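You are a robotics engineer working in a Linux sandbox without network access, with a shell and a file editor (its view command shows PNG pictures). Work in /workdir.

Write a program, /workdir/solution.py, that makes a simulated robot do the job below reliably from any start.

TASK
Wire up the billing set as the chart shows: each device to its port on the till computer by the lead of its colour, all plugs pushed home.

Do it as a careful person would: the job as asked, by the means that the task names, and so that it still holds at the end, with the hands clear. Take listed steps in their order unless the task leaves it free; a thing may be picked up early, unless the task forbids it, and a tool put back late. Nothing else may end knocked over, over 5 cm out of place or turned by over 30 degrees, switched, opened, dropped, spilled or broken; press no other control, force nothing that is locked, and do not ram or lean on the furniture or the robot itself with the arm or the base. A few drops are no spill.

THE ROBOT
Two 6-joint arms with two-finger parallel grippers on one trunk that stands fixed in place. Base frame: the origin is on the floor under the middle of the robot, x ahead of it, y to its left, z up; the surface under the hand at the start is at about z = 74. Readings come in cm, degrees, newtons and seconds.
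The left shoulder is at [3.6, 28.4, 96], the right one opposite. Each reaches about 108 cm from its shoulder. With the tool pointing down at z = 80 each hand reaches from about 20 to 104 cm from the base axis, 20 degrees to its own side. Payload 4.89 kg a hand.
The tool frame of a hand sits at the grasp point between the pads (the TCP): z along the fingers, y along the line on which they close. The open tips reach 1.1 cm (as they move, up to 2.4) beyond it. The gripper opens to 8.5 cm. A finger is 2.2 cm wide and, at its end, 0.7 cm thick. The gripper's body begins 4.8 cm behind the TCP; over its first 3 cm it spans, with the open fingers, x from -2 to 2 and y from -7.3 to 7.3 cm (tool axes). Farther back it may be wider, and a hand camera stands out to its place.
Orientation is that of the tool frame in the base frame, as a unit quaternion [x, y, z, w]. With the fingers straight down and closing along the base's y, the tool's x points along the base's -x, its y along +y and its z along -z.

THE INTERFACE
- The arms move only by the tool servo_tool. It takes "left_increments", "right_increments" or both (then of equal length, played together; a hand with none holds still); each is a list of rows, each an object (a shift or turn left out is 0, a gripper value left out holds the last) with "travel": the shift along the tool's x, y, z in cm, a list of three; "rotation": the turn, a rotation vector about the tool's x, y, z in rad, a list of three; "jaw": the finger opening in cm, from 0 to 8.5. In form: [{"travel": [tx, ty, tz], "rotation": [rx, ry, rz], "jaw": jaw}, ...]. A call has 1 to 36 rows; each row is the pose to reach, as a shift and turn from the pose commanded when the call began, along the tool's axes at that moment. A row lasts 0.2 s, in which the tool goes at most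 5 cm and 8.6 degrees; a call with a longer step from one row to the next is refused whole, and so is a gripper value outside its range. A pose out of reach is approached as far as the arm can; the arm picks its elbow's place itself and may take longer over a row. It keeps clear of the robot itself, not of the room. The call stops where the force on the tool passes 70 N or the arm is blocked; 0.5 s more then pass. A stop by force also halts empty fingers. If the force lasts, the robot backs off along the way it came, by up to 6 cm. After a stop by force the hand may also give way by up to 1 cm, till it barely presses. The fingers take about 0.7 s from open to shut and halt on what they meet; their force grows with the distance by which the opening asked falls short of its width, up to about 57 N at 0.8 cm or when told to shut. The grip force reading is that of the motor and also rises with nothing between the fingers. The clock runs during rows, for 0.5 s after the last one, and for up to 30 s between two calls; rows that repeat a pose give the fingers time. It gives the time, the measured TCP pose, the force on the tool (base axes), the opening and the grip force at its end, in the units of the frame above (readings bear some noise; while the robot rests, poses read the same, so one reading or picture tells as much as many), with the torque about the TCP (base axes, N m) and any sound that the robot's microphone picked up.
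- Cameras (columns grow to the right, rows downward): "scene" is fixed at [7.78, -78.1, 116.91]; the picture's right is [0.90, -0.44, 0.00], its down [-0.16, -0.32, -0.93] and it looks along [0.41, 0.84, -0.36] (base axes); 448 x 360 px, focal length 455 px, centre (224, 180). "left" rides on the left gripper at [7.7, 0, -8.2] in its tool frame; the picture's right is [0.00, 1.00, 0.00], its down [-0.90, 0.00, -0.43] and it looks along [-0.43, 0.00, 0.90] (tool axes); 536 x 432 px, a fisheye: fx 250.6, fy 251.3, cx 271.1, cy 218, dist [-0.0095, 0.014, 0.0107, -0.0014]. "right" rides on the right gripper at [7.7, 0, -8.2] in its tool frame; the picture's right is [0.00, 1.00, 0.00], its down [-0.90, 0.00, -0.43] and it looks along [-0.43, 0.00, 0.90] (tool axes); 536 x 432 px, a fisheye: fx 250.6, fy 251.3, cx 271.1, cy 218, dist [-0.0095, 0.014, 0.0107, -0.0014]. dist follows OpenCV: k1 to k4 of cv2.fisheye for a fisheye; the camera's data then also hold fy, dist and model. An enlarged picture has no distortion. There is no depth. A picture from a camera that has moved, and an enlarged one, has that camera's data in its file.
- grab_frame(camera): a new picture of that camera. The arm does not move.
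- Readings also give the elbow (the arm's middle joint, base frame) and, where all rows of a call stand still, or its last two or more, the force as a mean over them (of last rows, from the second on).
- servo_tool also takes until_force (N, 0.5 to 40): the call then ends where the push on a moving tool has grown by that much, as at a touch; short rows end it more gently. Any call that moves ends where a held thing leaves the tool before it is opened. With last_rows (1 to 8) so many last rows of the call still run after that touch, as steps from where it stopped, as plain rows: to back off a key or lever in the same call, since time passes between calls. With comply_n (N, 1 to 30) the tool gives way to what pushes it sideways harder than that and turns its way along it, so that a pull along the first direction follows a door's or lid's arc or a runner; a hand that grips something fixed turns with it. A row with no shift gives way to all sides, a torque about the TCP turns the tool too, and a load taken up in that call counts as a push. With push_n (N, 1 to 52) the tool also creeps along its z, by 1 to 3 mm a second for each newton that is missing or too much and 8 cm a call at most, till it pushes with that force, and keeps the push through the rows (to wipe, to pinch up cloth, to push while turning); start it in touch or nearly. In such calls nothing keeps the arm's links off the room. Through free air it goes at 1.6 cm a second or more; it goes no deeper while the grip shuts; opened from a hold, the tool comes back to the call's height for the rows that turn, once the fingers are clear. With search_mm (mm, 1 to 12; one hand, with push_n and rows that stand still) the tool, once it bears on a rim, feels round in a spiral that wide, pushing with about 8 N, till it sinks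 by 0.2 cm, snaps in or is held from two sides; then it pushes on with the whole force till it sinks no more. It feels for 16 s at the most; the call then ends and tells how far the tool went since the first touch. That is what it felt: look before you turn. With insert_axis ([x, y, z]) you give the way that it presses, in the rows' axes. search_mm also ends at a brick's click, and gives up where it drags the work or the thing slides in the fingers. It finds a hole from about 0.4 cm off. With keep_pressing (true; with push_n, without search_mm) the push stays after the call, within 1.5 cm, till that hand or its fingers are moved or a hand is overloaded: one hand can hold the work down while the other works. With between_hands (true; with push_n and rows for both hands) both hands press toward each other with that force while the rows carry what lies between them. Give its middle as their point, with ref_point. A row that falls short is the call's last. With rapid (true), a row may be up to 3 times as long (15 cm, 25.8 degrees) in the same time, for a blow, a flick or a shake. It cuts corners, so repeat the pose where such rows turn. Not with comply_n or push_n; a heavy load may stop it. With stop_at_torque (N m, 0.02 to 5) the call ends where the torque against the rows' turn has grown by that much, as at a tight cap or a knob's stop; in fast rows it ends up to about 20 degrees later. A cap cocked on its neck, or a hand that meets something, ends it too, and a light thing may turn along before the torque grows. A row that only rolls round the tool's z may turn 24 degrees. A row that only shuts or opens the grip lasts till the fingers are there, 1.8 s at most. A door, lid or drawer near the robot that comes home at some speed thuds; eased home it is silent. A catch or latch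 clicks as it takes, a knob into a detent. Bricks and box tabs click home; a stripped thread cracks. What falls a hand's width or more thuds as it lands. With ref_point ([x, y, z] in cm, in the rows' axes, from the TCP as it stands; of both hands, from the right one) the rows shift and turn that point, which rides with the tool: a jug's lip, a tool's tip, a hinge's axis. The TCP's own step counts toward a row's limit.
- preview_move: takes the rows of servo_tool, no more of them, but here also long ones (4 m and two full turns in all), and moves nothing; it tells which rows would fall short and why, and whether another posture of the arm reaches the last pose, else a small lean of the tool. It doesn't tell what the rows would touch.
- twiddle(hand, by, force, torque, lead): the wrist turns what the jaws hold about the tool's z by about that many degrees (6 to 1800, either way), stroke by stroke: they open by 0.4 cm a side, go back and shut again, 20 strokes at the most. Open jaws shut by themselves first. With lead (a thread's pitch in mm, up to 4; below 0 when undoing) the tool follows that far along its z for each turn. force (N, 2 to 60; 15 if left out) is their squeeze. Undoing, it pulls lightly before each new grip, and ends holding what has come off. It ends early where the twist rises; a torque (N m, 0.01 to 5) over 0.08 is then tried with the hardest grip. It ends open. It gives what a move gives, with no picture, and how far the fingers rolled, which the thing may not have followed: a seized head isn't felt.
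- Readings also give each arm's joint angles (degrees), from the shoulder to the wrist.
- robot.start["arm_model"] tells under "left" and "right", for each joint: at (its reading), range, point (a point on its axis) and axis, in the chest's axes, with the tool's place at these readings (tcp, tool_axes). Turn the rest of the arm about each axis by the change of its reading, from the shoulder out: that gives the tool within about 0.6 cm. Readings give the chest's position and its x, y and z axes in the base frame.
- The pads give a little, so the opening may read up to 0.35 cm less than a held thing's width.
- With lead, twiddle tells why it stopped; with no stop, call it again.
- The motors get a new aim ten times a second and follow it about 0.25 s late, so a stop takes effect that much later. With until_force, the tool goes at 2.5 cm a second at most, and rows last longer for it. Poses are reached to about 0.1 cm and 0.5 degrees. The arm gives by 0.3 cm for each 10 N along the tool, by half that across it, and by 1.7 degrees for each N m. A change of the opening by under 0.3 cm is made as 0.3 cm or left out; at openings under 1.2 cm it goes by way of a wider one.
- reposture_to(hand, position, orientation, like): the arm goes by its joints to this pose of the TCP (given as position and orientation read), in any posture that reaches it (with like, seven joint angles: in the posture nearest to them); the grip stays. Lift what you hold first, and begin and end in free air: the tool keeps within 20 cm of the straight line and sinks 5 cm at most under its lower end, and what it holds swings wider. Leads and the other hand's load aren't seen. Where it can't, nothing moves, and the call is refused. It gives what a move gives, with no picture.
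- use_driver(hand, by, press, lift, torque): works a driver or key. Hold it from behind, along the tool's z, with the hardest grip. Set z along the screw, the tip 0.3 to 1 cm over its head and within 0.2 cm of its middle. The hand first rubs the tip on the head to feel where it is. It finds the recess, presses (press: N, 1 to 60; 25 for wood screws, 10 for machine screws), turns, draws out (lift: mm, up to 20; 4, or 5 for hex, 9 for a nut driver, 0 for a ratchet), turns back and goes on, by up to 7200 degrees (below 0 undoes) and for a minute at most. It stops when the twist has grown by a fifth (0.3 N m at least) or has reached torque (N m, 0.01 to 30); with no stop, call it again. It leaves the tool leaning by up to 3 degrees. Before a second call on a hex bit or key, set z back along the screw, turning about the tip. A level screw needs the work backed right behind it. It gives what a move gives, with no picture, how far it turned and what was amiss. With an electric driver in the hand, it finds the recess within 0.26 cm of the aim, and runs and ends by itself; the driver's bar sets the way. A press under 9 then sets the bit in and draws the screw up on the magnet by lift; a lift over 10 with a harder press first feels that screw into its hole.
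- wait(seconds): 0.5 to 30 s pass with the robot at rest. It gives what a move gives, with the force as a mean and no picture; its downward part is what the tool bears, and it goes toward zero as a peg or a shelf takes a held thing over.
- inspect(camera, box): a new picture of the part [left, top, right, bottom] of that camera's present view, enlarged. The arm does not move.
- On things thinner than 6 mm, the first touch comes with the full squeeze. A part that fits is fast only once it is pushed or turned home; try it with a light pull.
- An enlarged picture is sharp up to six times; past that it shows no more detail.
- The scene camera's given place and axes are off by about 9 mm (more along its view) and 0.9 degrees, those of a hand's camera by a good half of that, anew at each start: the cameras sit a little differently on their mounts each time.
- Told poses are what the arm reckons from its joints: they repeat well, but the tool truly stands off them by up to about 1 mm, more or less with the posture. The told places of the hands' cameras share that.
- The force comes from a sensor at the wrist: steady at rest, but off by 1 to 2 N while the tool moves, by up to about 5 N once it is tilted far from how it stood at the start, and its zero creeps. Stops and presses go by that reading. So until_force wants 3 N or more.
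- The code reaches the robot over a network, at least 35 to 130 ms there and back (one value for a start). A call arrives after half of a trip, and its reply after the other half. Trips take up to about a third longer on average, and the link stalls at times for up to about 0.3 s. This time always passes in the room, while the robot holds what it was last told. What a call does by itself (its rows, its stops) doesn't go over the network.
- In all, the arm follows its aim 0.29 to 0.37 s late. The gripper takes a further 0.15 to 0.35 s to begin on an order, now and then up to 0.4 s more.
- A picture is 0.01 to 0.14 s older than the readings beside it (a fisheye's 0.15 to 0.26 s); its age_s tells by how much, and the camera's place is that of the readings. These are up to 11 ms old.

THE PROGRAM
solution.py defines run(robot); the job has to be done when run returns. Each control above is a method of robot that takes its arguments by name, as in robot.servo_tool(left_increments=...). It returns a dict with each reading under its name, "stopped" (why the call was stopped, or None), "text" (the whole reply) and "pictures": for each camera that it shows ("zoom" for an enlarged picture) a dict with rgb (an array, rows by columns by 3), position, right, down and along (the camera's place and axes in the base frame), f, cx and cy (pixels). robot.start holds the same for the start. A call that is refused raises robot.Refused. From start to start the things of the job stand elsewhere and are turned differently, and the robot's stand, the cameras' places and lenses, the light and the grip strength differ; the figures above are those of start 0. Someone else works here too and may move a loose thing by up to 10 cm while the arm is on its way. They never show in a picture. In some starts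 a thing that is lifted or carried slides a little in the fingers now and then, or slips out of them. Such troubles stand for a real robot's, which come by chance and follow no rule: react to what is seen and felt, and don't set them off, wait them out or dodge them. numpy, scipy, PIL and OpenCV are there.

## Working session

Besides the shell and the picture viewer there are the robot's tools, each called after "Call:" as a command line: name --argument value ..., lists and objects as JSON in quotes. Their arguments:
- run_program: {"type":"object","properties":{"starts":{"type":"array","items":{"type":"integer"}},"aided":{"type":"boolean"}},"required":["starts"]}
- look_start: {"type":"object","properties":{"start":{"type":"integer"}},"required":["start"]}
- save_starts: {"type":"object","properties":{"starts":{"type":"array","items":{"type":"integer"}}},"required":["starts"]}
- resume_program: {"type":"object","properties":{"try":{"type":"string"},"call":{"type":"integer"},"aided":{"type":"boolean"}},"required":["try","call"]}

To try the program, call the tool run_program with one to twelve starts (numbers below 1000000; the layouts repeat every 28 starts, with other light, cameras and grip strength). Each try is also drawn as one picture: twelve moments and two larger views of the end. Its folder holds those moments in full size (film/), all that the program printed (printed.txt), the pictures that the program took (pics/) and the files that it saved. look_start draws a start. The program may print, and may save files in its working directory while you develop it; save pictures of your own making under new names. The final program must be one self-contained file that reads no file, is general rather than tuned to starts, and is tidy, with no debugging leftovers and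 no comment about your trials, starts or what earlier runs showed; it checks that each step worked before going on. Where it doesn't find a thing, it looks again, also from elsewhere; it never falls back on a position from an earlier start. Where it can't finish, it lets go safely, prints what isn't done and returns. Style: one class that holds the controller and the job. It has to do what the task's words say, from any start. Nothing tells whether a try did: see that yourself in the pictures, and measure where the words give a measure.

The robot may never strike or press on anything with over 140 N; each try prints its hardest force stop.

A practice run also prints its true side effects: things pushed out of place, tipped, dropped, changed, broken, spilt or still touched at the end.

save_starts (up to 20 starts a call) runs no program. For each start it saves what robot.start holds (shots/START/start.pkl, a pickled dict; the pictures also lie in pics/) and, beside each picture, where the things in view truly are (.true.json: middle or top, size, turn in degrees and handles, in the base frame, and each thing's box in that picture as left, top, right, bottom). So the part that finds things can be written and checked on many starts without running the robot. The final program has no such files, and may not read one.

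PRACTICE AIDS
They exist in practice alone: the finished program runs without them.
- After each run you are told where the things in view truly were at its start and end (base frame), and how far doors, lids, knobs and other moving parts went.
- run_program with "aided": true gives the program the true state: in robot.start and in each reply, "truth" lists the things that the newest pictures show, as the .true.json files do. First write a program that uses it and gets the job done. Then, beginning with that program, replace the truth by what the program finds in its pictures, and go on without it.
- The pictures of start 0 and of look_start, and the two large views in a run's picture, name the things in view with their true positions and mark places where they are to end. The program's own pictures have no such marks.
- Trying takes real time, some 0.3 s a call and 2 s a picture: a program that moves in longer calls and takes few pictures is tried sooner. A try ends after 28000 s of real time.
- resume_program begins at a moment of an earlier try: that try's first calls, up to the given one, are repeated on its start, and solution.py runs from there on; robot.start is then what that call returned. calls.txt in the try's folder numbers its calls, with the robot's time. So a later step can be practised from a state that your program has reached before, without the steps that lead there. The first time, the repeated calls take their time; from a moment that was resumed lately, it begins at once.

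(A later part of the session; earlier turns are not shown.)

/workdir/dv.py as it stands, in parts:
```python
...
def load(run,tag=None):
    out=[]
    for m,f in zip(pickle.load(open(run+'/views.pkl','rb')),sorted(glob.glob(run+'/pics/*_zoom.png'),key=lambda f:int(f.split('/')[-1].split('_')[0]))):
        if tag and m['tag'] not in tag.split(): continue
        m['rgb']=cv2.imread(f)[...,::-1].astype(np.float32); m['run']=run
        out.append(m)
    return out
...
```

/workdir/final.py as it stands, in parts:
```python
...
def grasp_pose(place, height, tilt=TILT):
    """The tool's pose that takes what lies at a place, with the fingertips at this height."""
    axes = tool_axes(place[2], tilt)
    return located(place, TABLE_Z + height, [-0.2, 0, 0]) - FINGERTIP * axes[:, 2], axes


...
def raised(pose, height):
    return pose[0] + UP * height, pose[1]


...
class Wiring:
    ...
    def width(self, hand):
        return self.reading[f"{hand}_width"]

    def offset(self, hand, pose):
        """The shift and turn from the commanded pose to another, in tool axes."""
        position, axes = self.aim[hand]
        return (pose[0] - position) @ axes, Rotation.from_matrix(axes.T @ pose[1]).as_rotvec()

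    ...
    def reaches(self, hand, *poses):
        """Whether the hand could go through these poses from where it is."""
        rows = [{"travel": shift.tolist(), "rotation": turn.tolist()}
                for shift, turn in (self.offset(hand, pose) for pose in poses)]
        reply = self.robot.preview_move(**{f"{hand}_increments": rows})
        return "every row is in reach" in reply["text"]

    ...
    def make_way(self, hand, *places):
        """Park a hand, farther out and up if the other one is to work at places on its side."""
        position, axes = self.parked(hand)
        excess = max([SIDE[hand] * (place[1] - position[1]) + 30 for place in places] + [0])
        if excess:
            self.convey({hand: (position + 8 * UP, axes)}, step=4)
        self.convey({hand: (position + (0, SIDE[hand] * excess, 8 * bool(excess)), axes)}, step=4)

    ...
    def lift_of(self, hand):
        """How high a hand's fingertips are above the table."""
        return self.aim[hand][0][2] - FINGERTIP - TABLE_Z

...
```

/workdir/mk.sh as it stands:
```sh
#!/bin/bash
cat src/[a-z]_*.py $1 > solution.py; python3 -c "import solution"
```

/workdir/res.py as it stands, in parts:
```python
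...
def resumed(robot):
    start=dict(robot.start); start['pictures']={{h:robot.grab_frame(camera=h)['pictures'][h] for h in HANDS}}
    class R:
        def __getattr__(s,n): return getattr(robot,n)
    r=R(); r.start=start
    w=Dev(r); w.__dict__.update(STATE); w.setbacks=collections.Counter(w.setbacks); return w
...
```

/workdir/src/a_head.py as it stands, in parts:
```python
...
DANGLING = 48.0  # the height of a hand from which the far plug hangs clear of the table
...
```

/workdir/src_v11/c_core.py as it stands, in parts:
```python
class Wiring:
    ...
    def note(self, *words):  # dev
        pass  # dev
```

```bash
cd /workdir && cat src/c_core.py; sed -n 1,110p src/a_head.py
```

```text
class Wiring:
    """Drives the two hands and their cameras, and does the job with them."""

    def __init__(self, robot):
        self.robot = robot
        self.reading = robot.start
        self.aim = {hand: self.pose(hand) for hand in HANDS}
        self.lens = {hand: (robot.start["pictures"][hand], self.pose(hand)) for hand in HANDS}
        self.mount = {hand: np.zeros(6) for hand in HANDS}
        self.shades = {hand: dict(LABEL_CHROMA) for hand in HANDS}
        self.misreadings = {hand: [np.zeros(4)] for hand in HANDS}
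        # Where the till's face stood at first, and where it and each colour's device socket stand now.
        self.counter, self.places = np.zeros(3), {}
        # The map of the table, with where each colour shows on it and where any other one does.
        self.grid, self.masks, self.others = None, {}, {}
        # For each lead its loose plugs, its course, and the leads that lie on it.
        self.plugs, self.courses, self.covers = {}, {}, {}
        # How the plug sits in each hand that holds one, and the places at which a grasp has failed.
        self.grips, self.missed = {}, []
        # For each (colour, end) with a plug in it, whether that is known to be home.
        self.filled = {}
        self.setbacks, self.rolls, self.retakes, self.repushes = (collections.Counter() for _ in range(4))

    # ----- moving -----

    def pose(self, hand):
        return (np.array(self.reading[f"{hand}_position"], float),
                Rotation.from_quat(self.reading[f"{hand}_orientation"]).as_matrix())

    def force(self, hand):
        return np.array(self.reading[f"{hand}_contact_force"], float)

    def width(self, hand):
        return self.reading[f"{hand}_width"]

    def offset(self, hand, pose):
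        """The shift and turn from the commanded pose to another, in tool axes."""
        position, axes = self.aim[hand]
        return (pose[0] - position) @ axes, Rotation.from_matrix(axes.T @ pose[1]).as_rotvec()

    def move(self, goals, jaws=None, step=4.0, hold=1, touching=False, **options):
        """Take the hands straight to their poses, together; tells whether they got there."""
        offsets = {hand: self.offset(hand, pose) for hand, pose in goals.items()}
        count = max(max(np.linalg.norm(shift) / step, np.degrees(np.linalg.norm(turn)) / 7.5)
                    for shift, turn in offsets.values())
        count = int(np.clip(np.ceil(count), 1, 36 - hold))
        parts = [k / count for k in range(1, count + 1)] + [1] * hold
        for hand, (shift, turn) in offsets.items():
            jaw = {"jaw": jaws[hand]} if jaws and hand in jaws else {}
            options[f"{hand}_increments"] = [
                {"travel": (shift * part).tolist(), "rotation": (turn * part).tolist(), **jaw}
                for part in parts]
        self.reading = self.robot.servo_tool(**options)
        stopped = self.reading["stopped"] or ""
        arrived = not stopped
        for hand, goal in goals.items():
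            self.aim[hand] = goal
            shift, turn = self.offset(hand, self.pose(hand))
            astray = np.linalg.norm(shift) > 0.4 or np.linalg.norm(turn) > 0.04
            if stopped or (astray and not touching):
                self.aim[hand], arrived = self.pose(hand), False
            elif not touching:
                self.aim[hand] = (goal[0] + goal[1] @ shift / 3,
                                  goal[1] @ Rotation.from_rotvec(turn / 3).as_matrix())
        for hand in list(self.grips):
            if self.width(hand) < 0.9 or f"({hand} hand): the held thing left" in stopped:
                del self.grips[hand]
        return arrived

    def convey(self, goals, **options):
        """Move while plugs may be held; if a hand loses its plug, the move is taken up again."""
        held = len(self.grips)
        arrived = self.move(goals, **{"step": 2.5, "hold": 0, **options})
        return self.convey(goals, **options) if len(self.grips) < held else arrived

    def reaches(self, hand, *poses):
        """Whether the hand could go through these poses from where it is."""
        rows = [{"travel": shift.tolist(), "rotation": turn.tolist()}
                for shift, turn in (self.offset(hand, pose) for pose in poses)]
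        reply = self.robot.preview_move(**{f"{hand}_increments": rows})
        return "every row is in reach" in reply["text"]

    def parked(self, hand):
        return np.array([38.0, self.counter[1] + SIDE[hand] * 34, 102.0]), tool_axes(0, 0)

    def make_way(self, hand, *places):
        """Park a hand, farther out and up if the other one is to work at places on its side."""
        position, axes = self.parked(hand)
        excess = max([SIDE[hand] * (place[1] - position[1]) + 30 for place in places] + [0])
        if excess:
            self.convey({hand: (position + 8 * UP, axes)}, step=4)
        self.convey({hand: (position + (0, SIDE[hand] * excess, 8 * bool(excess)), axes)}, step=4)

    def at_height(self, hand, z):
        position, axes = self.aim[hand]
        return np.r_[position[:2], z], axes

    def shifted(self, hand, shift):
        position, axes = self.aim[hand]
        return position + shift, axes

    def lift_of(self, hand):
        """How high a hand's fingertips are above the table."""
        return self.aim[hand][0][2] - FINGERTIP - TABLE_Z

    # ----- finding the till and the devices -----

    def look(self, hand, target, angle):
        """An enlarged picture that reaches this angle to each side of a point."""
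        lens, (then_position, then_axes) = self.lens[hand]
        position, axes = self.pose(hand)
        seen = then_position + then_axes @ ((target - position) @ axes) - lens["position"]
        right, down, along = np.array([lens["right"], lens["down"], lens["along"]]) @ seen
        across = max(np.hypot(right, down), 1e-6)
        pixel = np.array([right, down]) / across * np.arctan2(across, along) * lens["f"]
        size = np.array(lens["rgb"].shape[1::-1])
        half = min(int(lens["f"] * np.radians(angle)), size.min() // 2)
        pixel = np.clip(pixel + (lens["cx"], lens["cy"]), half, size - half).astype(int)
        box = [*(pixel - half).tolist(), *(pixel + half).tolist()]
        zoom = self.robot.inspect(camera=hand, box=box)["pictures"]["zoom"]
        view = {"rgb": zoom["rgb"].astype(np.float32), "f": zoom["f"], "tool": (position, axes),
                "centre": np.array([zoom["cx"], zoom["cy"]]),
                "told": (np.array(zoom["position"]),
                         np.array([zoom["right"], zoom["down"], zoom["along"]]))}
        return remounted(view, self.mount[hand])

    def find_counter(self):
        """Find the till's row of labels roughly, from one place after another."""
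        for x, y in ((40, 0), (36, 16), (36, -16), (50, 0), (32, 0)):
            self.move({hand: (np.array([x, y + SIDE[hand] * 14, 99.0]), tool_axes(0, 28))
                       for hand in HANDS}, hold=2)
            views = [self.look(hand, np.array([x + 17, y + SIDE[hand] * 9, LABEL_Z]), 35)
                     for hand in HANDS]
            score, place = max((find_labels(view, (x + 17, y, 0), (12, 26), PORTS, LABEL_CHROMA)
                                for view in views), key=lambda found: found[0])
            if score > 2:
                self.places["till"], self.counter = place, place * (1, 1, 0)
                return
        raise RuntimeError("the till was not found")

    def calibrate(self, hand):
        """Work out how this hand's camera sits on its mount, from four views of the till."""
        side = SIDE[hand]
        for distance in (23, 25, 21):
            self.mount[hand] = np.zeros(6)
            target = located(self.places["till"], LABEL_Z, [0, 0, 0])
            views, places = [], []
            for yaw, tilt in ((0, 12), (side * 28, 25), (0, 40), (-side * 38, 25)):
                self.move({hand: viewpoint(target, distance, yaw, tilt),
                           OTHER[hand]: self.parked(OTHER[hand])}, hold=2)
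                view = self.look(hand, target, 29)
                score, place = find_labels(view, self.places["till"], (4, 14), PORTS, LABEL_CHROMA)
                if score > 1.5:
                    views.append(view)
                    places.append(place)
            if len(views) >= 3:
                mount, place, misfit = fit_mount(views, places)
                self.note("mount", hand, mount, place, misfit)
                if misfit < 0.08:
                    self.mount[hand], self.places["till"], self.counter = mount, place, place * (1, 1, 0)
                    views = [remounted(view, mount) for view in views]
                    self.shades[hand] = {
                        colour: np.nanmedian([label_shade(view, beside(place, offset)) for view in views], 0)
                        for colour, offset in PORTS.items()}
                    return
            self.find_counter()
        raise RuntimeError(f"the {hand} camera could not be calibrated")

    def seek(self, hand, view, name):
        """Note where the till, or the device of a colour, stands; tells whether the view shows it."""
        if name == "till":
            row, around, reach = PORTS, self.counter, (12, 20)
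        else:
            row, around, reach = {name: 0}, beside(self.counter, SIDE[DEVICE_HAND[name]] * 26), (12, 15)
        score, place = find_labels(view, around, reach, row, self.shades[hand], (0, -8, 8, -18, 18, -32, 32))
        place, misfit = fit_labels(view, place, row)
        found = score > 0.4 * len(row) and misfit < (0.16 if name == "till" else 0.08)
        if not found or name not in self.places or abs(place - self.places[name]) @ (1, 1, .2) > 0.9: self.note("seek", name, found, score, place, misfit, self.places.get(name))  # dev
        if found and (name != "till" or (abs(place - self.places[name]) > (0.8, 0.6, 3)).any()):
            self.places[name] = place
        return found

    def find_set(self):
        """Find the till and the devices anew, looking from elsewhere for those that don't show."""
        missing = ["till", *COLOURS]
        for offset, tilt in ((22, 22), (16, 14), (28, 14), (34, 28)):
            targets = {hand: located(self.counter, LABEL_Z, [0, SIDE[hand] * offset, 0]) for hand in HANDS}
            self.move({hand: viewpoint(target, 27, 0, tilt) for hand, target in targets.items()},
                      dict.fromkeys(HANDS, 8.5), hold=2)
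            middle = located(self.counter, LABEL_Z, [0, 0, 0])
            if "till" in missing and self.seek("left", self.look("left", middle, 23), "till"):
                missing.remove("till")
            for hand, target in targets.items():
                wanted = [name for name in missing if DEVICE_HAND.get(name) == hand]
                view = self.look(hand, target, 30) if wanted else None
                missing = [name for name in missing if not (name in wanted and self.seek(hand, view, name))]
            if not missing:
                return

    def find_again(self, hand, colour, end):
        """Look for a socket that isn't where it was, with the plug still in hand."""
        name = "till" if end == "till" else colour
        self.convey({hand: self.at_height(hand, 88)}, until_force=10)
        for yaw in (0, 20, -20):
            target = located(self.socket(colour, end), LABEL_Z, [0, 0, 0])
            self.move({hand: viewpoint(target, 29, yaw, 22, 20)}, step=2.5, hold=2)
            if self.seek(hand, self.look(hand, target, 30), name):
                return True
        return False

    def socket(self, colour, end):
        return beside(self.places["till"], PORTS[colour]) if end == "till" else self.places[colour]

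    def seat_of(self, colour, end, gap=0.0):
        """The place of a plug that sticks in its socket, this far from home."""
        socket = self.socket(colour, end)
        return socket - (BODY / 2 + gap) * heading(socket[2])

    def set_socket(self, colour, end, place):
        if end == "till":
            self.places["till"] = beside(place, -PORTS[colour])
        else:
            self.places[colour] = place

    def open_ends(self, colour):
        return [end for end in ENDS if (colour, end) not in self.filled]

    def seats(self, colour):
        """The places of those plugs of a lead that are in their sockets."""
        return [self.seat_of(colour, end) for end in ENDS if (colour, end) in self.filled]

    def blocks(self):
        """The housings, the plugs in them, and the edge of the next work place on the left."""
        return ([(place, block) for name, place in self.places.items() for block in BLOCKS[name]]
                + [(self.seat_of(*key), plug_block(key[0], 1.6)) for key in self.filled]
                + [(beside(self.counter, 45.5), (-35, 50, 18, 14))])

    def printer_excess(self):
        """How far the printer would have to move aside to leave room before the reader."""
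        if "blue" not in self.places or "red" not in self.places or ("red", "device") in self.filled:
            return 0.0
        across = (self.places["blue"] - self.places["red"])[:2] @ heading(self.places["red"][2] + 90)[:2]
        return PRINTER_SPACING - across if across > 0 else 0.0

    def note(self, *words):  # dev
        pass  # dev
"""Wire up the billing set: each device to its port on the till, by the lead of its colour.

Lengths are in cm and angles in degrees, in the base frame unless a name says otherwise.
A "place" is (x, y, yaw) on the table. A plug's yaw points along its tip, a socket's into it.
"""
import collections
import itertools

import cv2
import numpy as np
from scipy.optimize import least_squares
from scipy.sparse import coo_matrix
from scipy.sparse.csgraph import dijkstra
from scipy.spatial.transform import Rotation

HANDS = ("left", "right")
SIDE = {"left": 1, "right": -1}
OTHER = {"left": "right", "right": "left"}
UP = np.array([0.0, 0.0, 1.0])

# The billing set. Every socket sits under a label in the colour of its lead.
TABLE_Z, SOCKET_Z, LABEL_Z = 74.0, 76.2, 77.7
LABEL_SIZE = (3.35, 0.97)
PORTS = {"red": 8.0, "blue": 4.0, "white": 0.0, "green": -4.0, "yellow": -8.0}
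COLOURS = tuple(PORTS)
ENDS = ("device", "till")
DEVICE = {"red": "reader", "blue": "printer", "white": "power supply", "green": "display",
          "yellow": "card terminal"}
DEVICE_HAND = {"red": "left", "blue": "left", "white": "right", "green": "right", "yellow": "right"}
LABEL_CHROMA = {"red": (0.55, -0.05), "blue": (-0.2, 0.35), "white": (0.0, 0.0),
                "green": (-0.4, -0.35), "yellow": (0.15, -1.1)}
RIM = {"red": (1.4, 0.63), "blue": (1.4, 0.63), "white": (0.72, 0.72), "green": (1.6, 0.63),
       "yellow": (1.37, 0.965)}
# Housings as blocks of (setback from the face, depth, width, height).
BLOCKS = {"till": [(0, 12.6, 20.8, 5.4)], "blue": [(0, 12.5, 10.5, 10.7)],
          "red": [(0, 9.5, 7, 5.4), (2.5, 6, 7, 13.5)],
          "green": [(0, 9.5, 7, 5.4), (2.5, 5, 12, 18)],
          "yellow": [(0, 11.5, 6.8, 5.9)], "white": [(0, 12, 5.2, 4.8)]}

# The gripper fits before the reader's socket only if the printer's is this far from it.
PRINTER_SPACING = 12.8

# The leads. A plug's body is BODY long and has a metal tip; the cable is CABLE thick.
Plug = collections.namedtuple("Plug", "width thickness tip")
PLUG = {"red": Plug(1.7, 1.1, 0.9), "blue": Plug(1.7, 1.1, 0.9), "white": Plug(1.3, 1.3, 0.9),
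        "green": Plug(2.0, 1.2, 0.9), "yellow": Plug(1.6, 1.4, 1.3)}
BODY, CABLE = 2.8, 0.4
# From plug to plug: when the lead lies straight, and at the most when both are held.
LEAD_SPAN, TAUT = 44.0, 42.4
# How far from a hand the far plug lies once the near one has been raised to a height.
HAUL_REACH = {5: 43.7, 12: 41.5, 17: 39.2, 21: 36.5, 24: 35.2, 27: 33.5, 30: 31.0}
DANGLING = 48.0  # the height of a hand from which the far plug hangs clear of the table
LYING_Z = TABLE_Z + 0.6
# The pitch of the maps of the table.
CELL = 0.1

# What hinders a grasp or snarls a lead is rated; at this rating the lead is moved first.
TOO_AWKWARD = 20.0

# The robot.
CAMERA_IN_TOOL = np.array([7.7, 0.0, -8.2])
FINGERTIP = 2.43  # beyond the TCP, with the fingers nearly shut
TILT, UPRIGHT = 9.0, 2.0  # the tool's lean on a plug that is to go in, and on what is only drawn along
GAPE = 1.1  # how much wider than a thing the fingers open for it
LOW_Z, CARRYING_Z = 80.3, 85.0
HANDS_APART = 24.0
ARM_BASE = {hand: np.array([6.0, SIDE[hand] * 42.0]) for hand in HANDS}


def heading(yaw):
    """The level unit vector that points at this yaw."""
    return np.array([np.cos(np.radians(yaw)), np.sin(np.radians(yaw)), 0.0])


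def wrap(angle):
    return (angle + 180) % 360 - 180


def level_axes(yaw):
    """Columns ahead, left and up of something that stands level at this yaw."""
    return np.stack([heading(yaw), heading(yaw + 90), UP], axis=1)


def tool_axes(yaw, tilt):
    """Fingers down and leaning towards yaw by tilt, with the camera behind them."""
    lean = Rotation.from_euler("y", -tilt, degrees=True).as_matrix()
    return level_axes(yaw) @ lean @ np.diag([-1.0, 1.0, -1.0])


def located(place, z, local):
    """Points given as (ahead, left, up) of a place at height z."""
    return np.array([place[0], place[1], z]) + np.asarray(local, float) @ level_axes(place[2]).T


def beside(place, offset):
    """The place that lies this far to the left of another."""
    return np.array([*located(place, 0, [0, offset, 0])[:2], place[2]])


def viewpoint(target, distance, yaw, tilt, off_axis=24):
    """The tool's pose that shows a point from this distance, clear of the fingers."""
    axes = tool_axes(yaw, tilt)
    eye = target - distance * tool_axes(yaw, tilt + off_axis)[:, 2]
    return eye - axes @ CAMERA_IN_TOOL, axes


def remounted(view, mount):
    """The view with its camera shifted by mount[:3] and turned by mount[3:], in tool axes."""
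    tool = view["tool"][1]
    turn = Rotation.from_rotvec(tool @ mount[3:]).as_matrix()
```

```bash
cd /workdir && cat res.py b3.py lg.sh; echo; W=190 ./lg.sh 044_start45 | tail -60
```

```text
"""res.py RUN CALL BODY.py : build solution.py that resumes RUN at CALL with the state of the first view after it"""
import sys,pickle,base64,subprocess
run,call,body=sys.argv[1],int(sys.argv[2]),sys.argv[3]
V=pickle.load(open(f'runs/{run}/views.pkl','rb'))
v=next(v for v in V if v['n']>call)
st=dict(places=v['places'],counter=v['counter'],filled=v['filled'],setbacks=v['setbacks'],
  mount={h:[w for w in V if w['hand']==h][-1]['mount'] for h in('left','right')},
  shades={h:[w for w in V if w['hand']==h][-1]['shades'] for h in('left','right')},
  grips=v['grips'])
if 'state' in v: st.update(v['state'])
def plain(x):
    import numpy as np
    if isinstance(x,np.ndarray): return f'np.array({x.tolist()})'
    if isinstance(x,dict): return '{'+','.join(f'{k!r}:{plain(y)}' for k,y in x.items())+'}'
    if isinstance(x,np.floating): return repr(float(x))
    return repr(x)
open('/tmp/extra.py','w').write(f'''
STATE={plain(st)}
def resumed(robot):
    start=dict(robot.start); start['pictures']={{h:robot.grab_frame(camera=h)['pictures'][h] for h in HANDS}}
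    class R:
        def __getattr__(s,n): return getattr(robot,n)
    r=R(); r.start=start
    w=Dev(r); w.__dict__.update(STATE); w.setbacks=collections.Counter(w.setbacks); return w
'''+open(body).read())
subprocess.run(['./mk.sh','/tmp/extra.py'])
def run(robot):
    w = resumed(robot)
    w.find_counter = lambda: None
    w.calibrate = lambda hand: None
    w.run()
    w.note('END', len(w.filled))
#!/bin/bash
# lg.sh RUN [from to] : log without the routine lines
grep -vE '\] (mount|check|rim|ref|grip|push |survey|seek [a-z]+ True.*None)' runs/$1/log.txt | sed -E 's/ +/ /g; s/\[ /[/g; s/ \]/]/g; s/\.00//g' | awk -v a=${2:-0} -v b=${3:-9999} '{n=substr($1,2)+0; if(n>=a&&n<=b)print}' | cut -c1-${W:-200}

[26 30s] order bwgry {g:w y:r}
[26 30s] plan blue 41.12 (right)
[28 34s] tug blue left [52.56 33.78 88.] 1.70 1 [45.98 36.18 98.08]
[34 41s] grasp blue () {left:(2.81 77.07)}
[47 57s] order wbgry {g:bw y:r}
[47 57s] plan white 1.19 (left right)
[55 67s] grasp white () {left:(1.28 76.74) right:(1.32 76.98)}
[57 67s] lift white () 0
[108 134s] order bgry {g:bw y:r}
[108 134s] plan blue 0 (left right)
[118 143s] lift blue () 0
[160 203s] seek blue True 0.96 [56.26 38.24 -3.72] 0.01 [56.7 38.53 0.86]
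[164 207s] order gry {w:b g:bw y:r}
[164 207s] plan green 6.75 (right)
[175 222s] look for green left ([49.19 24.55 83.]) [49.16 24.51 87.]
[175 222s] haul green right 5.77 [30.39 -26.79 -111.14] 12 [45.36 11.92 68.86]
[180 238s] look for green left ([45.36 12.01 70.]) [45.36 11.92 68.86]
[180 238s] haul green right 0 None None [45.36 12.01 70.]
[187 246s] lift green (blue white) 0
[231 309s] order ry {w:bg y:r}
[231 309s] plan red 1.29 (left right)
[239 319s] grasp red () {left:(1.72 76.93) right:(1.72 76.73)}
[241 319s] lift red () 0
[284 377s] order y {b:r w:bg}
[284 377s] plan yellow 3.08 (right)
[295 391s] look for yellow left ([32.69 37.61 94.]) [32.69 37.98 94.]
[295 391s] haul yellow right 0 None None [32.69 37.61 94.]
[302 400s] lift yellow () 0
[365 478s] END 10
```

```bash
cd /workdir && W=190 ./lg.sh 044_start185 | head -70; ls runs/044_start185 runs/044_start185/pics | head -30; cat mv.py
```

```text
[26 30s] order bwgry {g:w y:r}
[26 30s] plan blue 41.13 (right)
[28 33s] tug blue left [52.51 33.9 89.] 1.70 1 [45.94 36.29 98.1]
[34 40s] grasp blue () {left:(2.81 77.08)}
[47 56s] order wbgry {g:bw y:r}
[47 56s] plan white 1.08 (left right)
[55 66s] grasp white () {left:(1.32 76.71) right:(1.27 77.03)}
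[57 66s] lift white () 0
[107 130s] order bgry {b:w g:bw y:r}
[107 130s] plan blue 1.80 (left right)
[117 140s] lift blue (white) 1.80
[160 199s] seek blue True 0.94 [56.23 38.47 -3.36] 0.01 [56.28 38.6 0.85]
[164 203s] order gry {b:w w:b g:bw y:r}
[164 203s] plan green 10.58 (right)
[175 218s] look for green left ([49.25 24.33 87.]) [49.28 24.6 79.]
[175 218s] haul green right 9.50 [30.38 -20.77 -113.22] 27 [43.59 10.02 66.78]
[181 240s] look for green left ([49.38 9.73 45.]) [43.59 10.02 66.78]
[181 240s] haul green right 29.95 [30.38 -26.77 -117.35] 30 [44.62 0.77 62.65]
[187 256s] look for green left ([45.18 0.93 64.]) [44.62 0.77 62.65]
[187 256s] haul green right 21.02 None None [45.18 0.93 64.]
[190 259s] NOT SEEN CLOSE left green [45.18 0.93 64.]
[193 264s] LAY ANEW green right [44.38 18.23 90.] 0 False
[194 264s] LAY DOWN green right [0.56 -0. -2.17 0.] [35.65 -19.25 -115.27] 46.78
[200 283s] HEARD find_set thud, thud
[206 287s] guess green None
[206 287s] order ry {w:b y:r}
[206 287s] plan red 1.34 (left right)
[214 297s] grasp red () {left:(1.73 76.97) right:(1.73 76.78)}
[216 297s] lift red () 0
[259 355s] guess green None
[259 355s] order y {b:rw w:b}
[259 355s] plan yellow 3.12 (right)
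[270 369s] look for yellow left ([32.65 37.73 94.]) [32.58 38.16 94.]
[270 369s] haul yellow right 2.07 [36.38 -11.77 -85.56] 5 [33. 31.8 94.44]
[275 377s] look for yellow left ([32.91 31.66 96.]) [33. 31.8 94.44]
[275 377s] haul yellow right 0 None None [32.91 31.66 96.]
[282 386s] lift yellow () 0
[325 442s] guess green None
[325 442s] order N {b:r w:by}
[332 448s] guess green None
[332 448s] order N {b:r w:y}
[339 454s] guess green None
[339 454s] order N {b:r w:by}
[346 460s] guess green None
[346 460s] order N {b:r w:by}
[353 466s] guess green None
[353 466s] order N {b:r w:y}
[360 472s] guess green None
[360 472s] order N {b:rw w:by}
[367 478s] guess green None
[367 478s] order N {b:r w:by}
[374 484s] guess green None
[374 484s] order N {b:r w:by}
[381 490s] guess green None
[381 490s] order N {b:r w:by}
[388 496s] guess green None
[388 496s] order N {b:r w:by}
[395 502s] guess green None
[395 502s] order N {b:r w:by}
[402 508s] guess green None
[402 508s] order N {b:rw w:by}
[409 514s] guess green None
[409 514s] order N {b:r w:by}
[416 520s] guess green None
[416 520s] order N {b:r w:by}
[423 526s] guess green None
[423 526s] order N {b:r w:by}
[430 532s] guess green None
[430 532s] order N {b:r w:by}
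[437 539s] guess green None
runs/044_start185:
calls.txt
film
film.png
log.txt
pics
printed.txt
solution.py
views.pkl

runs/044_start185/pics:
000_left.json
000_left.png
000_right.json
000_right.png
000_scene.json
000_scene.png
002_zoom.json
002_zoom.png
003_zoom.json
003_zoom.png
005_zoom.json
005_zoom.png
008_zoom.json
008_zoom.png
010_zoom.json
010_zoom.png
013_zoom.json
013_zoom.png
015_zoom.json
exec(open('dv.py').read())
# mv.py cols scale RUN:n1,n2 RUN:n..
ims=[]
for a in sys.argv[3:]:
    r,ns=a.split(':'); ns=[int(x) for x in ns.split(',')]
    for v in load('runs/'+r):
        if v['n'] in ns:
            im=up(bgr(v)); im=(255*(im/255)**.75).astype(np.uint8); im=cv2.resize(im,(536,536)); cv2.putText(im,f"{r[-2:]} {v['n']} {v['tag']}",(5,30),0,1,(0,0,255),2); ims.append(im)
            if v['truth'] and v['colour']: print(r[-2:],v['n'],v['tag'],[(t['centre'],t['yaw'],t['tilt']) for t in v['truth'] if t['name']==v['colour']+' plug'])
mont(ims,'view/a.png',int(sys.argv[1]),float(sys.argv[2]))
```

```bash
cd /workdir && python3 - <<'E'
import pickle
V=pickle.load(open('runs/044_start185/views.pkl','rb'))
print([(v['n'],v['tag'],v['hand']) for v in V if v['n']<30 or 155<v['n']<210])
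E
```

```text
[(2, 'find_counter', 'left'), (3, 'find_counter', 'right'), (5, 'calibrate', 'left'), (7, 'calibrate', 'left'), (9, 'calibrate', 'left'), (11, 'calibrate', 'left'), (13, 'calibrate', 'right'), (15, 'calibrate', 'right'), (17, 'calibrate', 'right'), (19, 'calibrate', 'right'), (21, 'find_set', 'left'), (22, 'find_set', 'left'), (23, 'find_set', 'right'), (25, 'survey', 'left'), (26, 'survey', 'right'), (159, 'find_set', 'left'), (160, 'find_set', 'left'), (161, 'find_set', 'right'), (163, 'survey', 'left'), (164, 'survey', 'right'), (168, 'look_closely', 'right'), (172, 'note_grip', 'right'), (175, 'look_for', 'left'), (181, 'look_for', 'left'), (187, 'look_for', 'left'), (190, 'look_closely', 'left'), (201, 'find_set', 'left'), (202, 'find_set', 'left'), (203, 'find_set', 'right'), (205, 'survey', 'left'), (206, 'survey', 'right')]
```

```bash
cd /workdir && python3 mv.py 3 1.0 044_start185:25,26,163,164,175,181,187,190,205
```

```text
85 190 look_closely [([45.0, 0.9, 75.2], -26.0, 62), ([30.4, -26.8, 94.2], 153.0, 93)]
```

View /workdir/view/a.png

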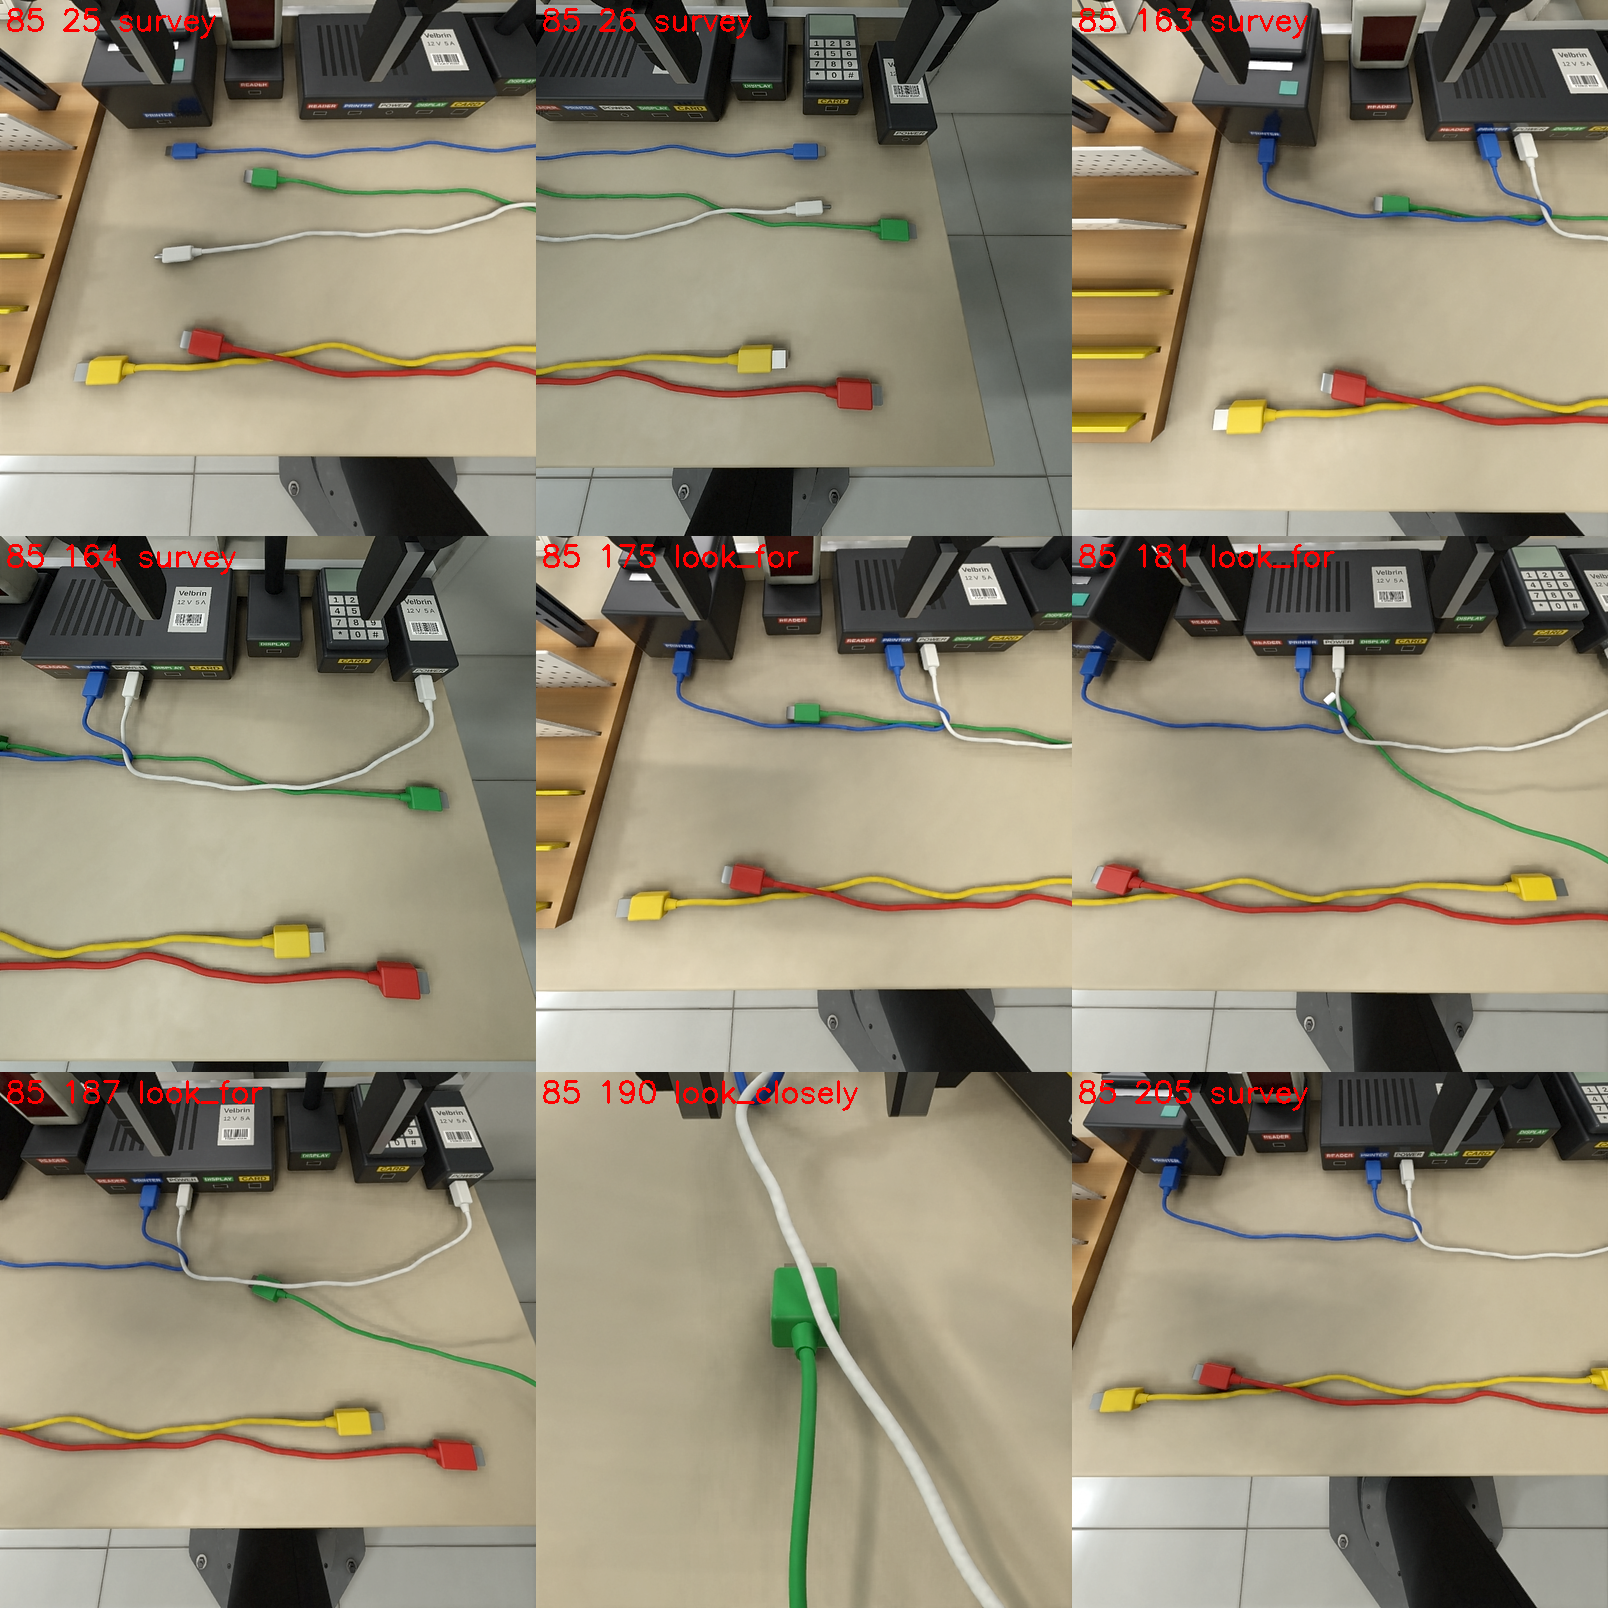

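```bash
cd /workdir && cat > b4.py <<'E'
def run(robot):
    w = resumed(robot)
    hand='right'
    w.note('at', w.aim[hand][0], w.width(hand))
    start=w.aim[hand]
    w.note('up', w.reaches(hand, raised(start, DANGLING - w.lift_of(hand))))
    for x in (34,39,44):
        for y in (24,20,16,12,8,4):
            w.note(x,y,[w.reaches(hand, raised(start, h - w.lift_of(hand)), raised(grasp_pose(np.array([x,y,-90.]),0),h)) for h in (48,46)])
E
python3 res.py 044_start185 189 b4.py; grep -n "def grasp_pose" -A12 src/*.py; grep -n "def drawn_along" -A14 src/*.py; grep -n "def apart" -A8 src/*.py; sed -n 185,196p runs/044_start185/calls.txt | cut -c1-150
```

```text
src/b_ugrip.py:3:def grasp_pose(place, height, tilt=TILT):
src/b_ugrip.py-4-    """The tool's pose that takes what lies at a place, with the fingertips at this height."""
src/b_ugrip.py-5-    axes = tool_axes(place[2], tilt)
src/b_ugrip.py-6-    return located(place, TABLE_Z + height, [-0.2, 0, 0]) - FINGERTIP * axes[:, 2], axes
src/b_ugrip.py-7-
src/b_ugrip.py-8-
src/b_ugrip.py-9-def gripped(place, width, side):
src/b_ugrip.py-10-    """The place and width that the fingers close on.
src/b_ugrip.py-11-
src/b_ugrip.py-12-    From a side (1 is its left, -1 its right), a plug is taken by its ends, next to its cable.
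src/b_ugrip.py-13-    """
src/b_ugrip.py-14-    if not side:
src/b_ugrip.py-15-        return place, width
src/b_ugrip.py:155:def drawn_along(end, start, target, length, give=np.inf):
src/b_ugrip.py-156-    """Where a lead's end comes to lie when a point this far along the lead is drawn to a target.
src/b_ugrip.py-157-
src/b_ugrip.py-158-    The end is pushed away if that point comes nearer to it by more than the stiff cable gives.
src/b_ugrip.py-159-    """
src/b_ugrip.py-160-    if length < 1:
src/b_ugrip.py-161-        return target
src/b_ugrip.py-162-    least = np.linalg.norm((end - start)[:2]) - give
src/b_ugrip.py-163-    for point in np.linspace(start[:2], target[:2], 6)[1:]:
src/b_ugrip.py-164-        behind = end[:2] - point
src/b_ugrip.py-165-        distance = max(np.linalg.norm(behind), 1e-6)
src/b_ugrip.py-166-        if not least <= distance <= length:
src/b_ugrip.py-167-            end = np.r_[point + behind * min(max(distance, least), length) / distance, bearing(behind)]
src/b_ugrip.py-168-    return end
src/b_ugrip.py:55:def apart(holds, margin=0.0):
src/b_ugrip.py-56-    """Whether both hands have room at these places {hand: place}."""
src/b_ugrip.py-57-    between = (holds["left"] - holds["right"])[:2]
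src/b_ugrip.py-58-    return between[1] > 14 + margin and np.linalg.norm(between) > HANDS_APART + margin
src/b_ugrip.py-59-
src/b_ugrip.py-60-
src/b_ugrip.py-61-def plug_block(colour, height=0.0):
src/b_ugrip.py-62-    """A plug with its tip and the sleeve behind it, as a block about the plug's place."""
src/b_ugrip.py-63-    width, thickness, tip = PLUG[colour]
185 252.7 s servo_tool
186 256.1 s servo_tool
187 256.2 s inspect
188 256.6 s preview_move
189 259.4 s servo_tool
190 259.4 s inspect
191 262.9 s servo_tool
192 264.1 s servo_tool
193 264.2 s preview_move
194 264.2 s preview_move
195 272.3 s servo_tool
196 274.7 s servo_tool
```

Call:
resume_program --try "044_start185" --call 187 --aided true

```text
start 185: the program ran to its end; ended at 258 s after 39 calls; force stops 0; side effects: bw green lead b is still touched; picture: runs/045_start185/film.png
truly, at the start (base frame, cm): blue lead middle [52.6, 11.7, 74.3]; blue plug middle [52.5, 33.8, 74.5], turned 0.0 degrees; blue plug middle [52.7, -10.4, 74.5], turned -180.0 degrees; red lead middle [32.3, 7.8, 74.3]; red plug middle [34.4, 29.8, 74.6], turned -10.0 degrees; red plug middle [31.6, -14.3, 74.5], turned 177.0 degrees; green lead middle [46.6, 2.7, 74.3]; green plug middle [49.1, 24.6, 74.6], turned -7.0 degrees; green plug middle [44.2, -19.2, 74.6], turned 176.0 degrees; yellow lead middle [33.4, 15.9, 74.3]; yellow plug middle [32.6, 38.2, 74.7], turned 1.0 degrees; yellow plug middle [33.9, -6.4, 74.7], turned -179.0 degrees; white lead middle [43.9, 11.2, 74.4]; white plug middle [41.5, 33.2, 74.6], turned 6.0 degrees; white plug middle [46.3, -10.7, 74.7], turned -175.0 degrees; price display middle [64.2, -4.9, 83.0], turned -90.0 degrees
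truly, at the end (base frame, cm): blue lead middle [48.8, 22.1, 75.0]; blue plug middle [54.8, 38.4, 76.2], turned -89.0 degrees; blue plug middle [55.1, 14.2, 76.3], turned -90.0 degrees; red lead middle [32.3, 7.8, 74.3]; red plug middle [34.4, 29.8, 74.6], turned -10.0 degrees; red plug middle [31.6, -14.3, 74.5], turned 177.0 degrees; green lead middle [37.5, -15.0, 81.7]; green plug middle [45.0, 0.9, 75.2], turned -26.0 degrees; green plug middle [30.4, -26.8, 94.2], turned 153.0 degrees; yellow lead middle [33.4, 15.9, 74.3]; yellow plug middle [32.6, 38.2, 74.7], turned 1.0 degrees; yellow plug middle [33.9, -6.4, 74.7], turned -179.0 degrees; white lead middle [47.2, -4.3, 76.0]; white plug middle [55.1, 10.2, 76.2], turned -91.0 degrees; white plug middle [54.9, -21.1, 76.2], turned -92.0 degrees; price display middle [64.2, -4.9, 83.0], turned -90.0 degrees
```

```bash
cd /workdir && cat runs/045_start185/log.txt | cut -c1-100
```

```text
[0 256s] at [ 30.67 -26.24  96.44] 1.99
[1 256s] up True
[3 256s] 34 24 (False False)
[5 256s] 34 20 (False False)
[7 256s] 34 16 (False False)
[9 256s] 34 12 (False False)
[11 256s] 34 8 (False False)
[13 256s] 34 4 (True False)
[15 256s] 39 24 (False False)
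[17 256s] 39 20 (False False)
[19 256s] 39 16 (False False)
[21 256s] 39 12 (False False)
[23 256s] 39 8 (False False)
[25 256s] 39 4 (False False)
[27 256s] 44 24 (False False)
[29 256s] 44 20 (False False)
[31 256s] 44 16 (False False)
[33 256s] 44 12 (False False)
[35 256s] 44 8 (False False)
[37 256s] 44 4 (False False)
```

```bash
cd /workdir && cat > b4.py <<'E'
def run(robot):
    w = resumed(robot)
    hand='right'
    start=w.aim[hand]
    print(w.reading['right_joint angles'], robot.start.get('arm_model',{}).get('right'))
    def pv(*poses):
        rows = [{"travel": shift.tolist(), "rotation": turn.tolist()}
                for shift, turn in (w.offset(hand, pose) for pose in poses)]
        return robot.preview_move(right_increments=rows)['text'].split('\n')[0][:260]
    for h in (48,44):
      for x,y,yaw,tilt in ((34,4,-90,9),(44,4,-90,9),(44,-4,-90,9),(44,-12,-90,9),(44,4,-90,-10),(44,4,-90,30),(44,12,-90,-20),(44,4,-45,20),(44,12,-45,30)):
        print(h,x,y,yaw,tilt,pv(raised(start, h - w.lift_of(hand)), raised(grasp_pose(np.array([x,y,yaw]),0,tilt),h)))
E
python3 res.py 044_start185 189 b4.py
```

```text
(no output)
```

Call:
resume_program --try "044_start185" --call 187

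```text
start 185: the program ran to its end; ended at 257 s after 20 calls; force stops 0; side effects: bw green lead b is still touched; picture: runs/046_start185/film.png
truly, at the start (base frame, cm): blue lead middle [52.6, 11.7, 74.3]; blue plug middle [52.5, 33.8, 74.5], turned 0.0 degrees; blue plug middle [52.7, -10.4, 74.5], turned -180.0 degrees; red lead middle [32.3, 7.8, 74.3]; red plug middle [34.4, 29.8, 74.6], turned -10.0 degrees; red plug middle [31.6, -14.3, 74.5], turned 177.0 degrees; green lead middle [46.6, 2.7, 74.3]; green plug middle [49.1, 24.6, 74.6], turned -7.0 degrees; green plug middle [44.2, -19.2, 74.6], turned 176.0 degrees; yellow lead middle [33.4, 15.9, 74.3]; yellow plug middle [32.6, 38.2, 74.7], turned 1.0 degrees; yellow plug middle [33.9, -6.4, 74.7], turned -179.0 degrees; white lead middle [43.9, 11.2, 74.4]; white plug middle [41.5, 33.2, 74.6], turned 6.0 degrees; white plug middle [46.3, -10.7, 74.7], turned -175.0 degrees; price display middle [64.2, -4.9, 83.0], turned -90.0 degrees
truly, at the end (base frame, cm): blue lead middle [48.8, 22.1, 75.0]; blue plug middle [54.8, 38.4, 76.2], turned -89.0 degrees; blue plug middle [55.1, 14.2, 76.3], turned -90.0 degrees; red lead middle [32.3, 7.8, 74.3]; red plug middle [34.4, 29.8, 74.6], turned -10.0 degrees; red plug middle [31.6, -14.3, 74.5], turned 177.0 degrees; green lead middle [37.5, -15.0, 81.7]; green plug middle [45.0, 0.9, 75.2], turned -26.0 degrees; green plug middle [30.4, -26.8, 94.2], turned 153.0 degrees; yellow lead middle [33.4, 15.9, 74.3]; yellow plug middle [32.6, 38.2, 74.7], turned 1.0 degrees; yellow plug middle [33.9, -6.4, 74.7], turned -179.0 degrees; white lead middle [47.2, -4.3, 76.0]; white plug middle [55.1, 10.2, 76.2], turned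 -91.0 degrees; white plug middle [54.9, -21.1, 76.2], turned -92.0 degrees; price display middle [64.2, -4.9, 83.0], turned -90.0 degrees
other arm; short by 5.5 cm and 5.0 degrees; no clear posture reaches the last pose from here)
48 44 -4 -90 9 every row is in reach
48 44 -12 -90 9 every row is in reach
48 44 4 -90 -10 right hand would fall short: row 2 (row 2: the arm would meet the other arm; short by 5.3 cm and 6.0 degrees; no clear posture reaches the last pose from here)
48 44 4 -90 30 right hand would fall short: row 2 (row 2: the arm would meet the other arm; short by 6.0 cm and 6.0 degrees; no clear posture reaches the last pose from here)
48 44 12 -90 -20 right hand would fall short: row 2 (row 2: the arm would meet the other arm; short by 12.0 cm and 12.0 degrees; no clear posture reaches the last pose from here)
48 44 4 -45 20 right hand would fall short: row 2 (row 2: the arm would meet the other arm; short by 5.7 cm and 12.0 degrees; no clear posture reaches the last pose from here)
48 44 12 -45 30 right hand would fall short: row 2 (row 2: the arm would meet the other arm; short by 12.8 cm and 24.0 degrees; no clear posture reaches the last pose from here)
44 34 4 -90 9 right hand would fall short: row 2 (row 2: the arm would meet the other arm; short by 2.2 cm and 2.0 degrees; no clear posture reaches the last pose from here)
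44 44 4 -90 9 right hand would fall short: row 2 (row 2: the arm would meet the other arm; short by 8.5 cm and 7.0 degrees; no clear posture reaches the last pose from here)
44 44 -4 -90 9 right hand would fall short: row 2 (row 2: the arm would meet the other arm; short by 1.8 cm and 2.0 degrees; no clear posture reaches the last pose from here)
44 44 -12 -90 9 every row is in reach
44 44 4 -90 -10 right hand would fall short: row 2 (row 2: the arm would meet the other arm; short by 7.0 cm and 7.0 degrees; no clear posture reaches the last pose from here)
44 44 4 -90 30 right hand would fall short: row 2 (row 2: the arm would meet the other arm; short by 10.6 cm and 11.0 degrees; no clear posture reaches the last pose from here)
44 44 12 -90 -20 right hand would fall short: row 2 (row 2: the arm would meet the other arm; short by 13.1 cm and 13.0 degrees; no clear posture reaches the last pose from here)
44 44 4 -45 20 right hand would fall short: row 2 (row 2: the arm would meet the other arm; short by 8.0 cm and 17.0 degrees; no clear posture reaches the last pose from here)
44 44 12 -45 30 right hand would fall short: row 2 (row 2: the arm would meet the other arm; short by 15.4 cm and 28.0 degrees; no clear posture reaches the last pose from here)
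```

```bash
cd /workdir && cat runs/046_start185/printed.txt | cut -c1-330; grep -h 'LAY ANEW' runs/04[123]*/log.txt; python3 - <<'E'
import pickle,glob
f=sorted(glob.glob('shots/*/start.pkl'))[0]
s=pickle.load(open(f,'rb'))
print(s['arm_model']['right'])
E
```

```text
[11.5, -23.6, 0.0, 134.0, 104.7, 96.8, 129.0] {'at': [21.51, 13.7, 0.0, 88.03, 101.76, 90.0, 21.53], 'range': [[-170.0, 170.0], [-95.0, 112.0], [0.0, 0.0], [2.0, 164.0], [-66.0, 273.0], [-170.0, 170.0], [-175.0, 175.0]], 'point': [[6.0, -42.0, 0.0], [0.94, -29.16, 0.0], [0.94, -29.16, 0.0], [15.11, -37.66, 41.29], [50.82, -23.58
48 34 4 -90 9 every row is in reach
48 44 4 -90 9 right hand would fall short: row 2 (row 2: the arm would meet the other arm; short by 5.5 cm and 5.0 degrees; no clear posture reaches the last pose from here)
48 44 -4 -90 9 every row is in reach
48 44 -12 -90 9 every row is in reach
48 44 4 -90 -10 right hand would fall short: row 2 (row 2: the arm would meet the other arm; short by 5.3 cm and 6.0 degrees; no clear posture reaches the last pose from here)
48 44 4 -90 30 right hand would fall short: row 2 (row 2: the arm would meet the other arm; short by 6.0 cm and 6.0 degrees; no clear posture reaches the last pose from here)
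48 44 12 -90 -20 right hand would fall short: row 2 (row 2: the arm would meet the other arm; short by 12.0 cm and 12.0 degrees; no clear posture reaches the last pose from here)
48 44 4 -45 20 right hand would fall short: row 2 (row 2: the arm would meet the other arm; short by 5.7 cm and 12.0 degrees; no clear posture reaches the last pose from here)
48 44 12 -45 30 right hand would fall short: row 2 (row 2: the arm would meet the other arm; short by 12.8 cm and 24.0 degrees; no clear posture reaches the last pose from here)
44 34 4 -90 9 right hand would fall short: row 2 (row 2: the arm would meet the other arm; short by 2.2 cm and 2.0 degrees; no clear posture reaches the last pose from here)
44 44 4 -90 9 right hand would fall short: row 2 (row 2: the arm would meet the other arm; short by 8.5 cm and 7.0 degrees; no clear posture reaches the last pose from here)
44 44 -4 -90 9 right hand would fall short: row 2 (row 2: the arm would meet the other arm; short by 1.8 cm and 2.0 degrees; no clear posture reaches the last pose from here)
44 44 -12 -90 9 every row is in reach
44 44 4 -90 -10 right hand would fall short: row 2 (row 2: the arm would meet the other arm; short by 7.0 cm and 7.0 degrees; no clear posture reaches the last pose from here)
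44 44 4 -90 30 right hand would fall short: row 2 (row 2: the arm would meet the other arm; short by 10.6 cm and 11.0 degrees; no clear posture reaches the last pose from here)
44 44 12 -90 -20 right hand would fall short: row 2 (row 2: the arm would meet the other arm; short by 13.1 cm and 13.0 degrees; no clear posture reaches the last pose from here)
44 44 4 -45 20 right hand would fall short: row 2 (row 2: the arm would meet the other arm; short by 8.0 cm and 17.0 degrees; no clear posture reaches the last pose from here)
44 44 12 -45 30 right hand would fall short: row 2 (row 2: the arm would meet the other arm; short by 15.4 cm and 28.0 degrees; no clear posture reaches the last pose from here)
[35 272s] LAY ANEW green right [44.39 18.27 90.  ] 0.00 True
{'at': [3.3, -5.47, 0.0, 106.5, 100.99, 89.96, 3.22], 'range': [[-170.0, 170.0], [-95.0, 112.0], [0.0, 0.0], [2.0, 164.0], [-66.0, 273.0], [-170.0, 170.0], [-175.0, 175.0]], 'point': [[6.0, -42.0, 0.0], [5.21, -28.22, 0.0], [5.21, -28.22, 0.0], [1.92, -41.53, 42.31], [40.33, -39.32, 34.8], [39.6, -26.64, 34.8], [49.57, -26.06, 24.8]], 'axis': [[0.0, 0.0, 1.0], [-0.0575, 0.9983, 0.0], [0.0, 0.0, 0.0], [-0.0575, 0.9983, 0.0], [0.0575, -0.9983, 0.0], [-0.9983, -0.0575, 0.0008], [-0.0008, 0.0006, -1.0]], 'slides': [False, False, False, False, False, False, False], 'tcp': [49.56, -26.05, 10.59], 'tool_axes': [[-1.0, -0.0014, 0.0008], [-0.0014, 1.0, 0.0006], [-0.0008, 0.0006, -1.0]]}
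```

```bash
cd /workdir && cat > b4.py <<'E'
def run(robot):
    w = resumed(robot)
    hand='right'
    start=w.aim[hand]
    w.make_way('left', np.array([44,20,0]))
    print(w.aim['left'][0])
    def pv(*poses):
        rows = [{"travel": shift.tolist(), "rotation": turn.tolist()}
                for shift, turn in (w.offset(hand, pose) for pose in poses)]
        return robot.preview_move(right_increments=rows)['text'].split('\n')[0][28:110]
    for h in (48,46):
      for x in (34,44):
       for y in (24,20,16,12,8):
        print(h,x,y,pv(raised(start, h - w.lift_of(hand)), raised(grasp_pose(np.array([x,y,-90]),0,9),h)))
E
python3 res.py 044_start185 189 b4.py
```

```text
(no output)
```

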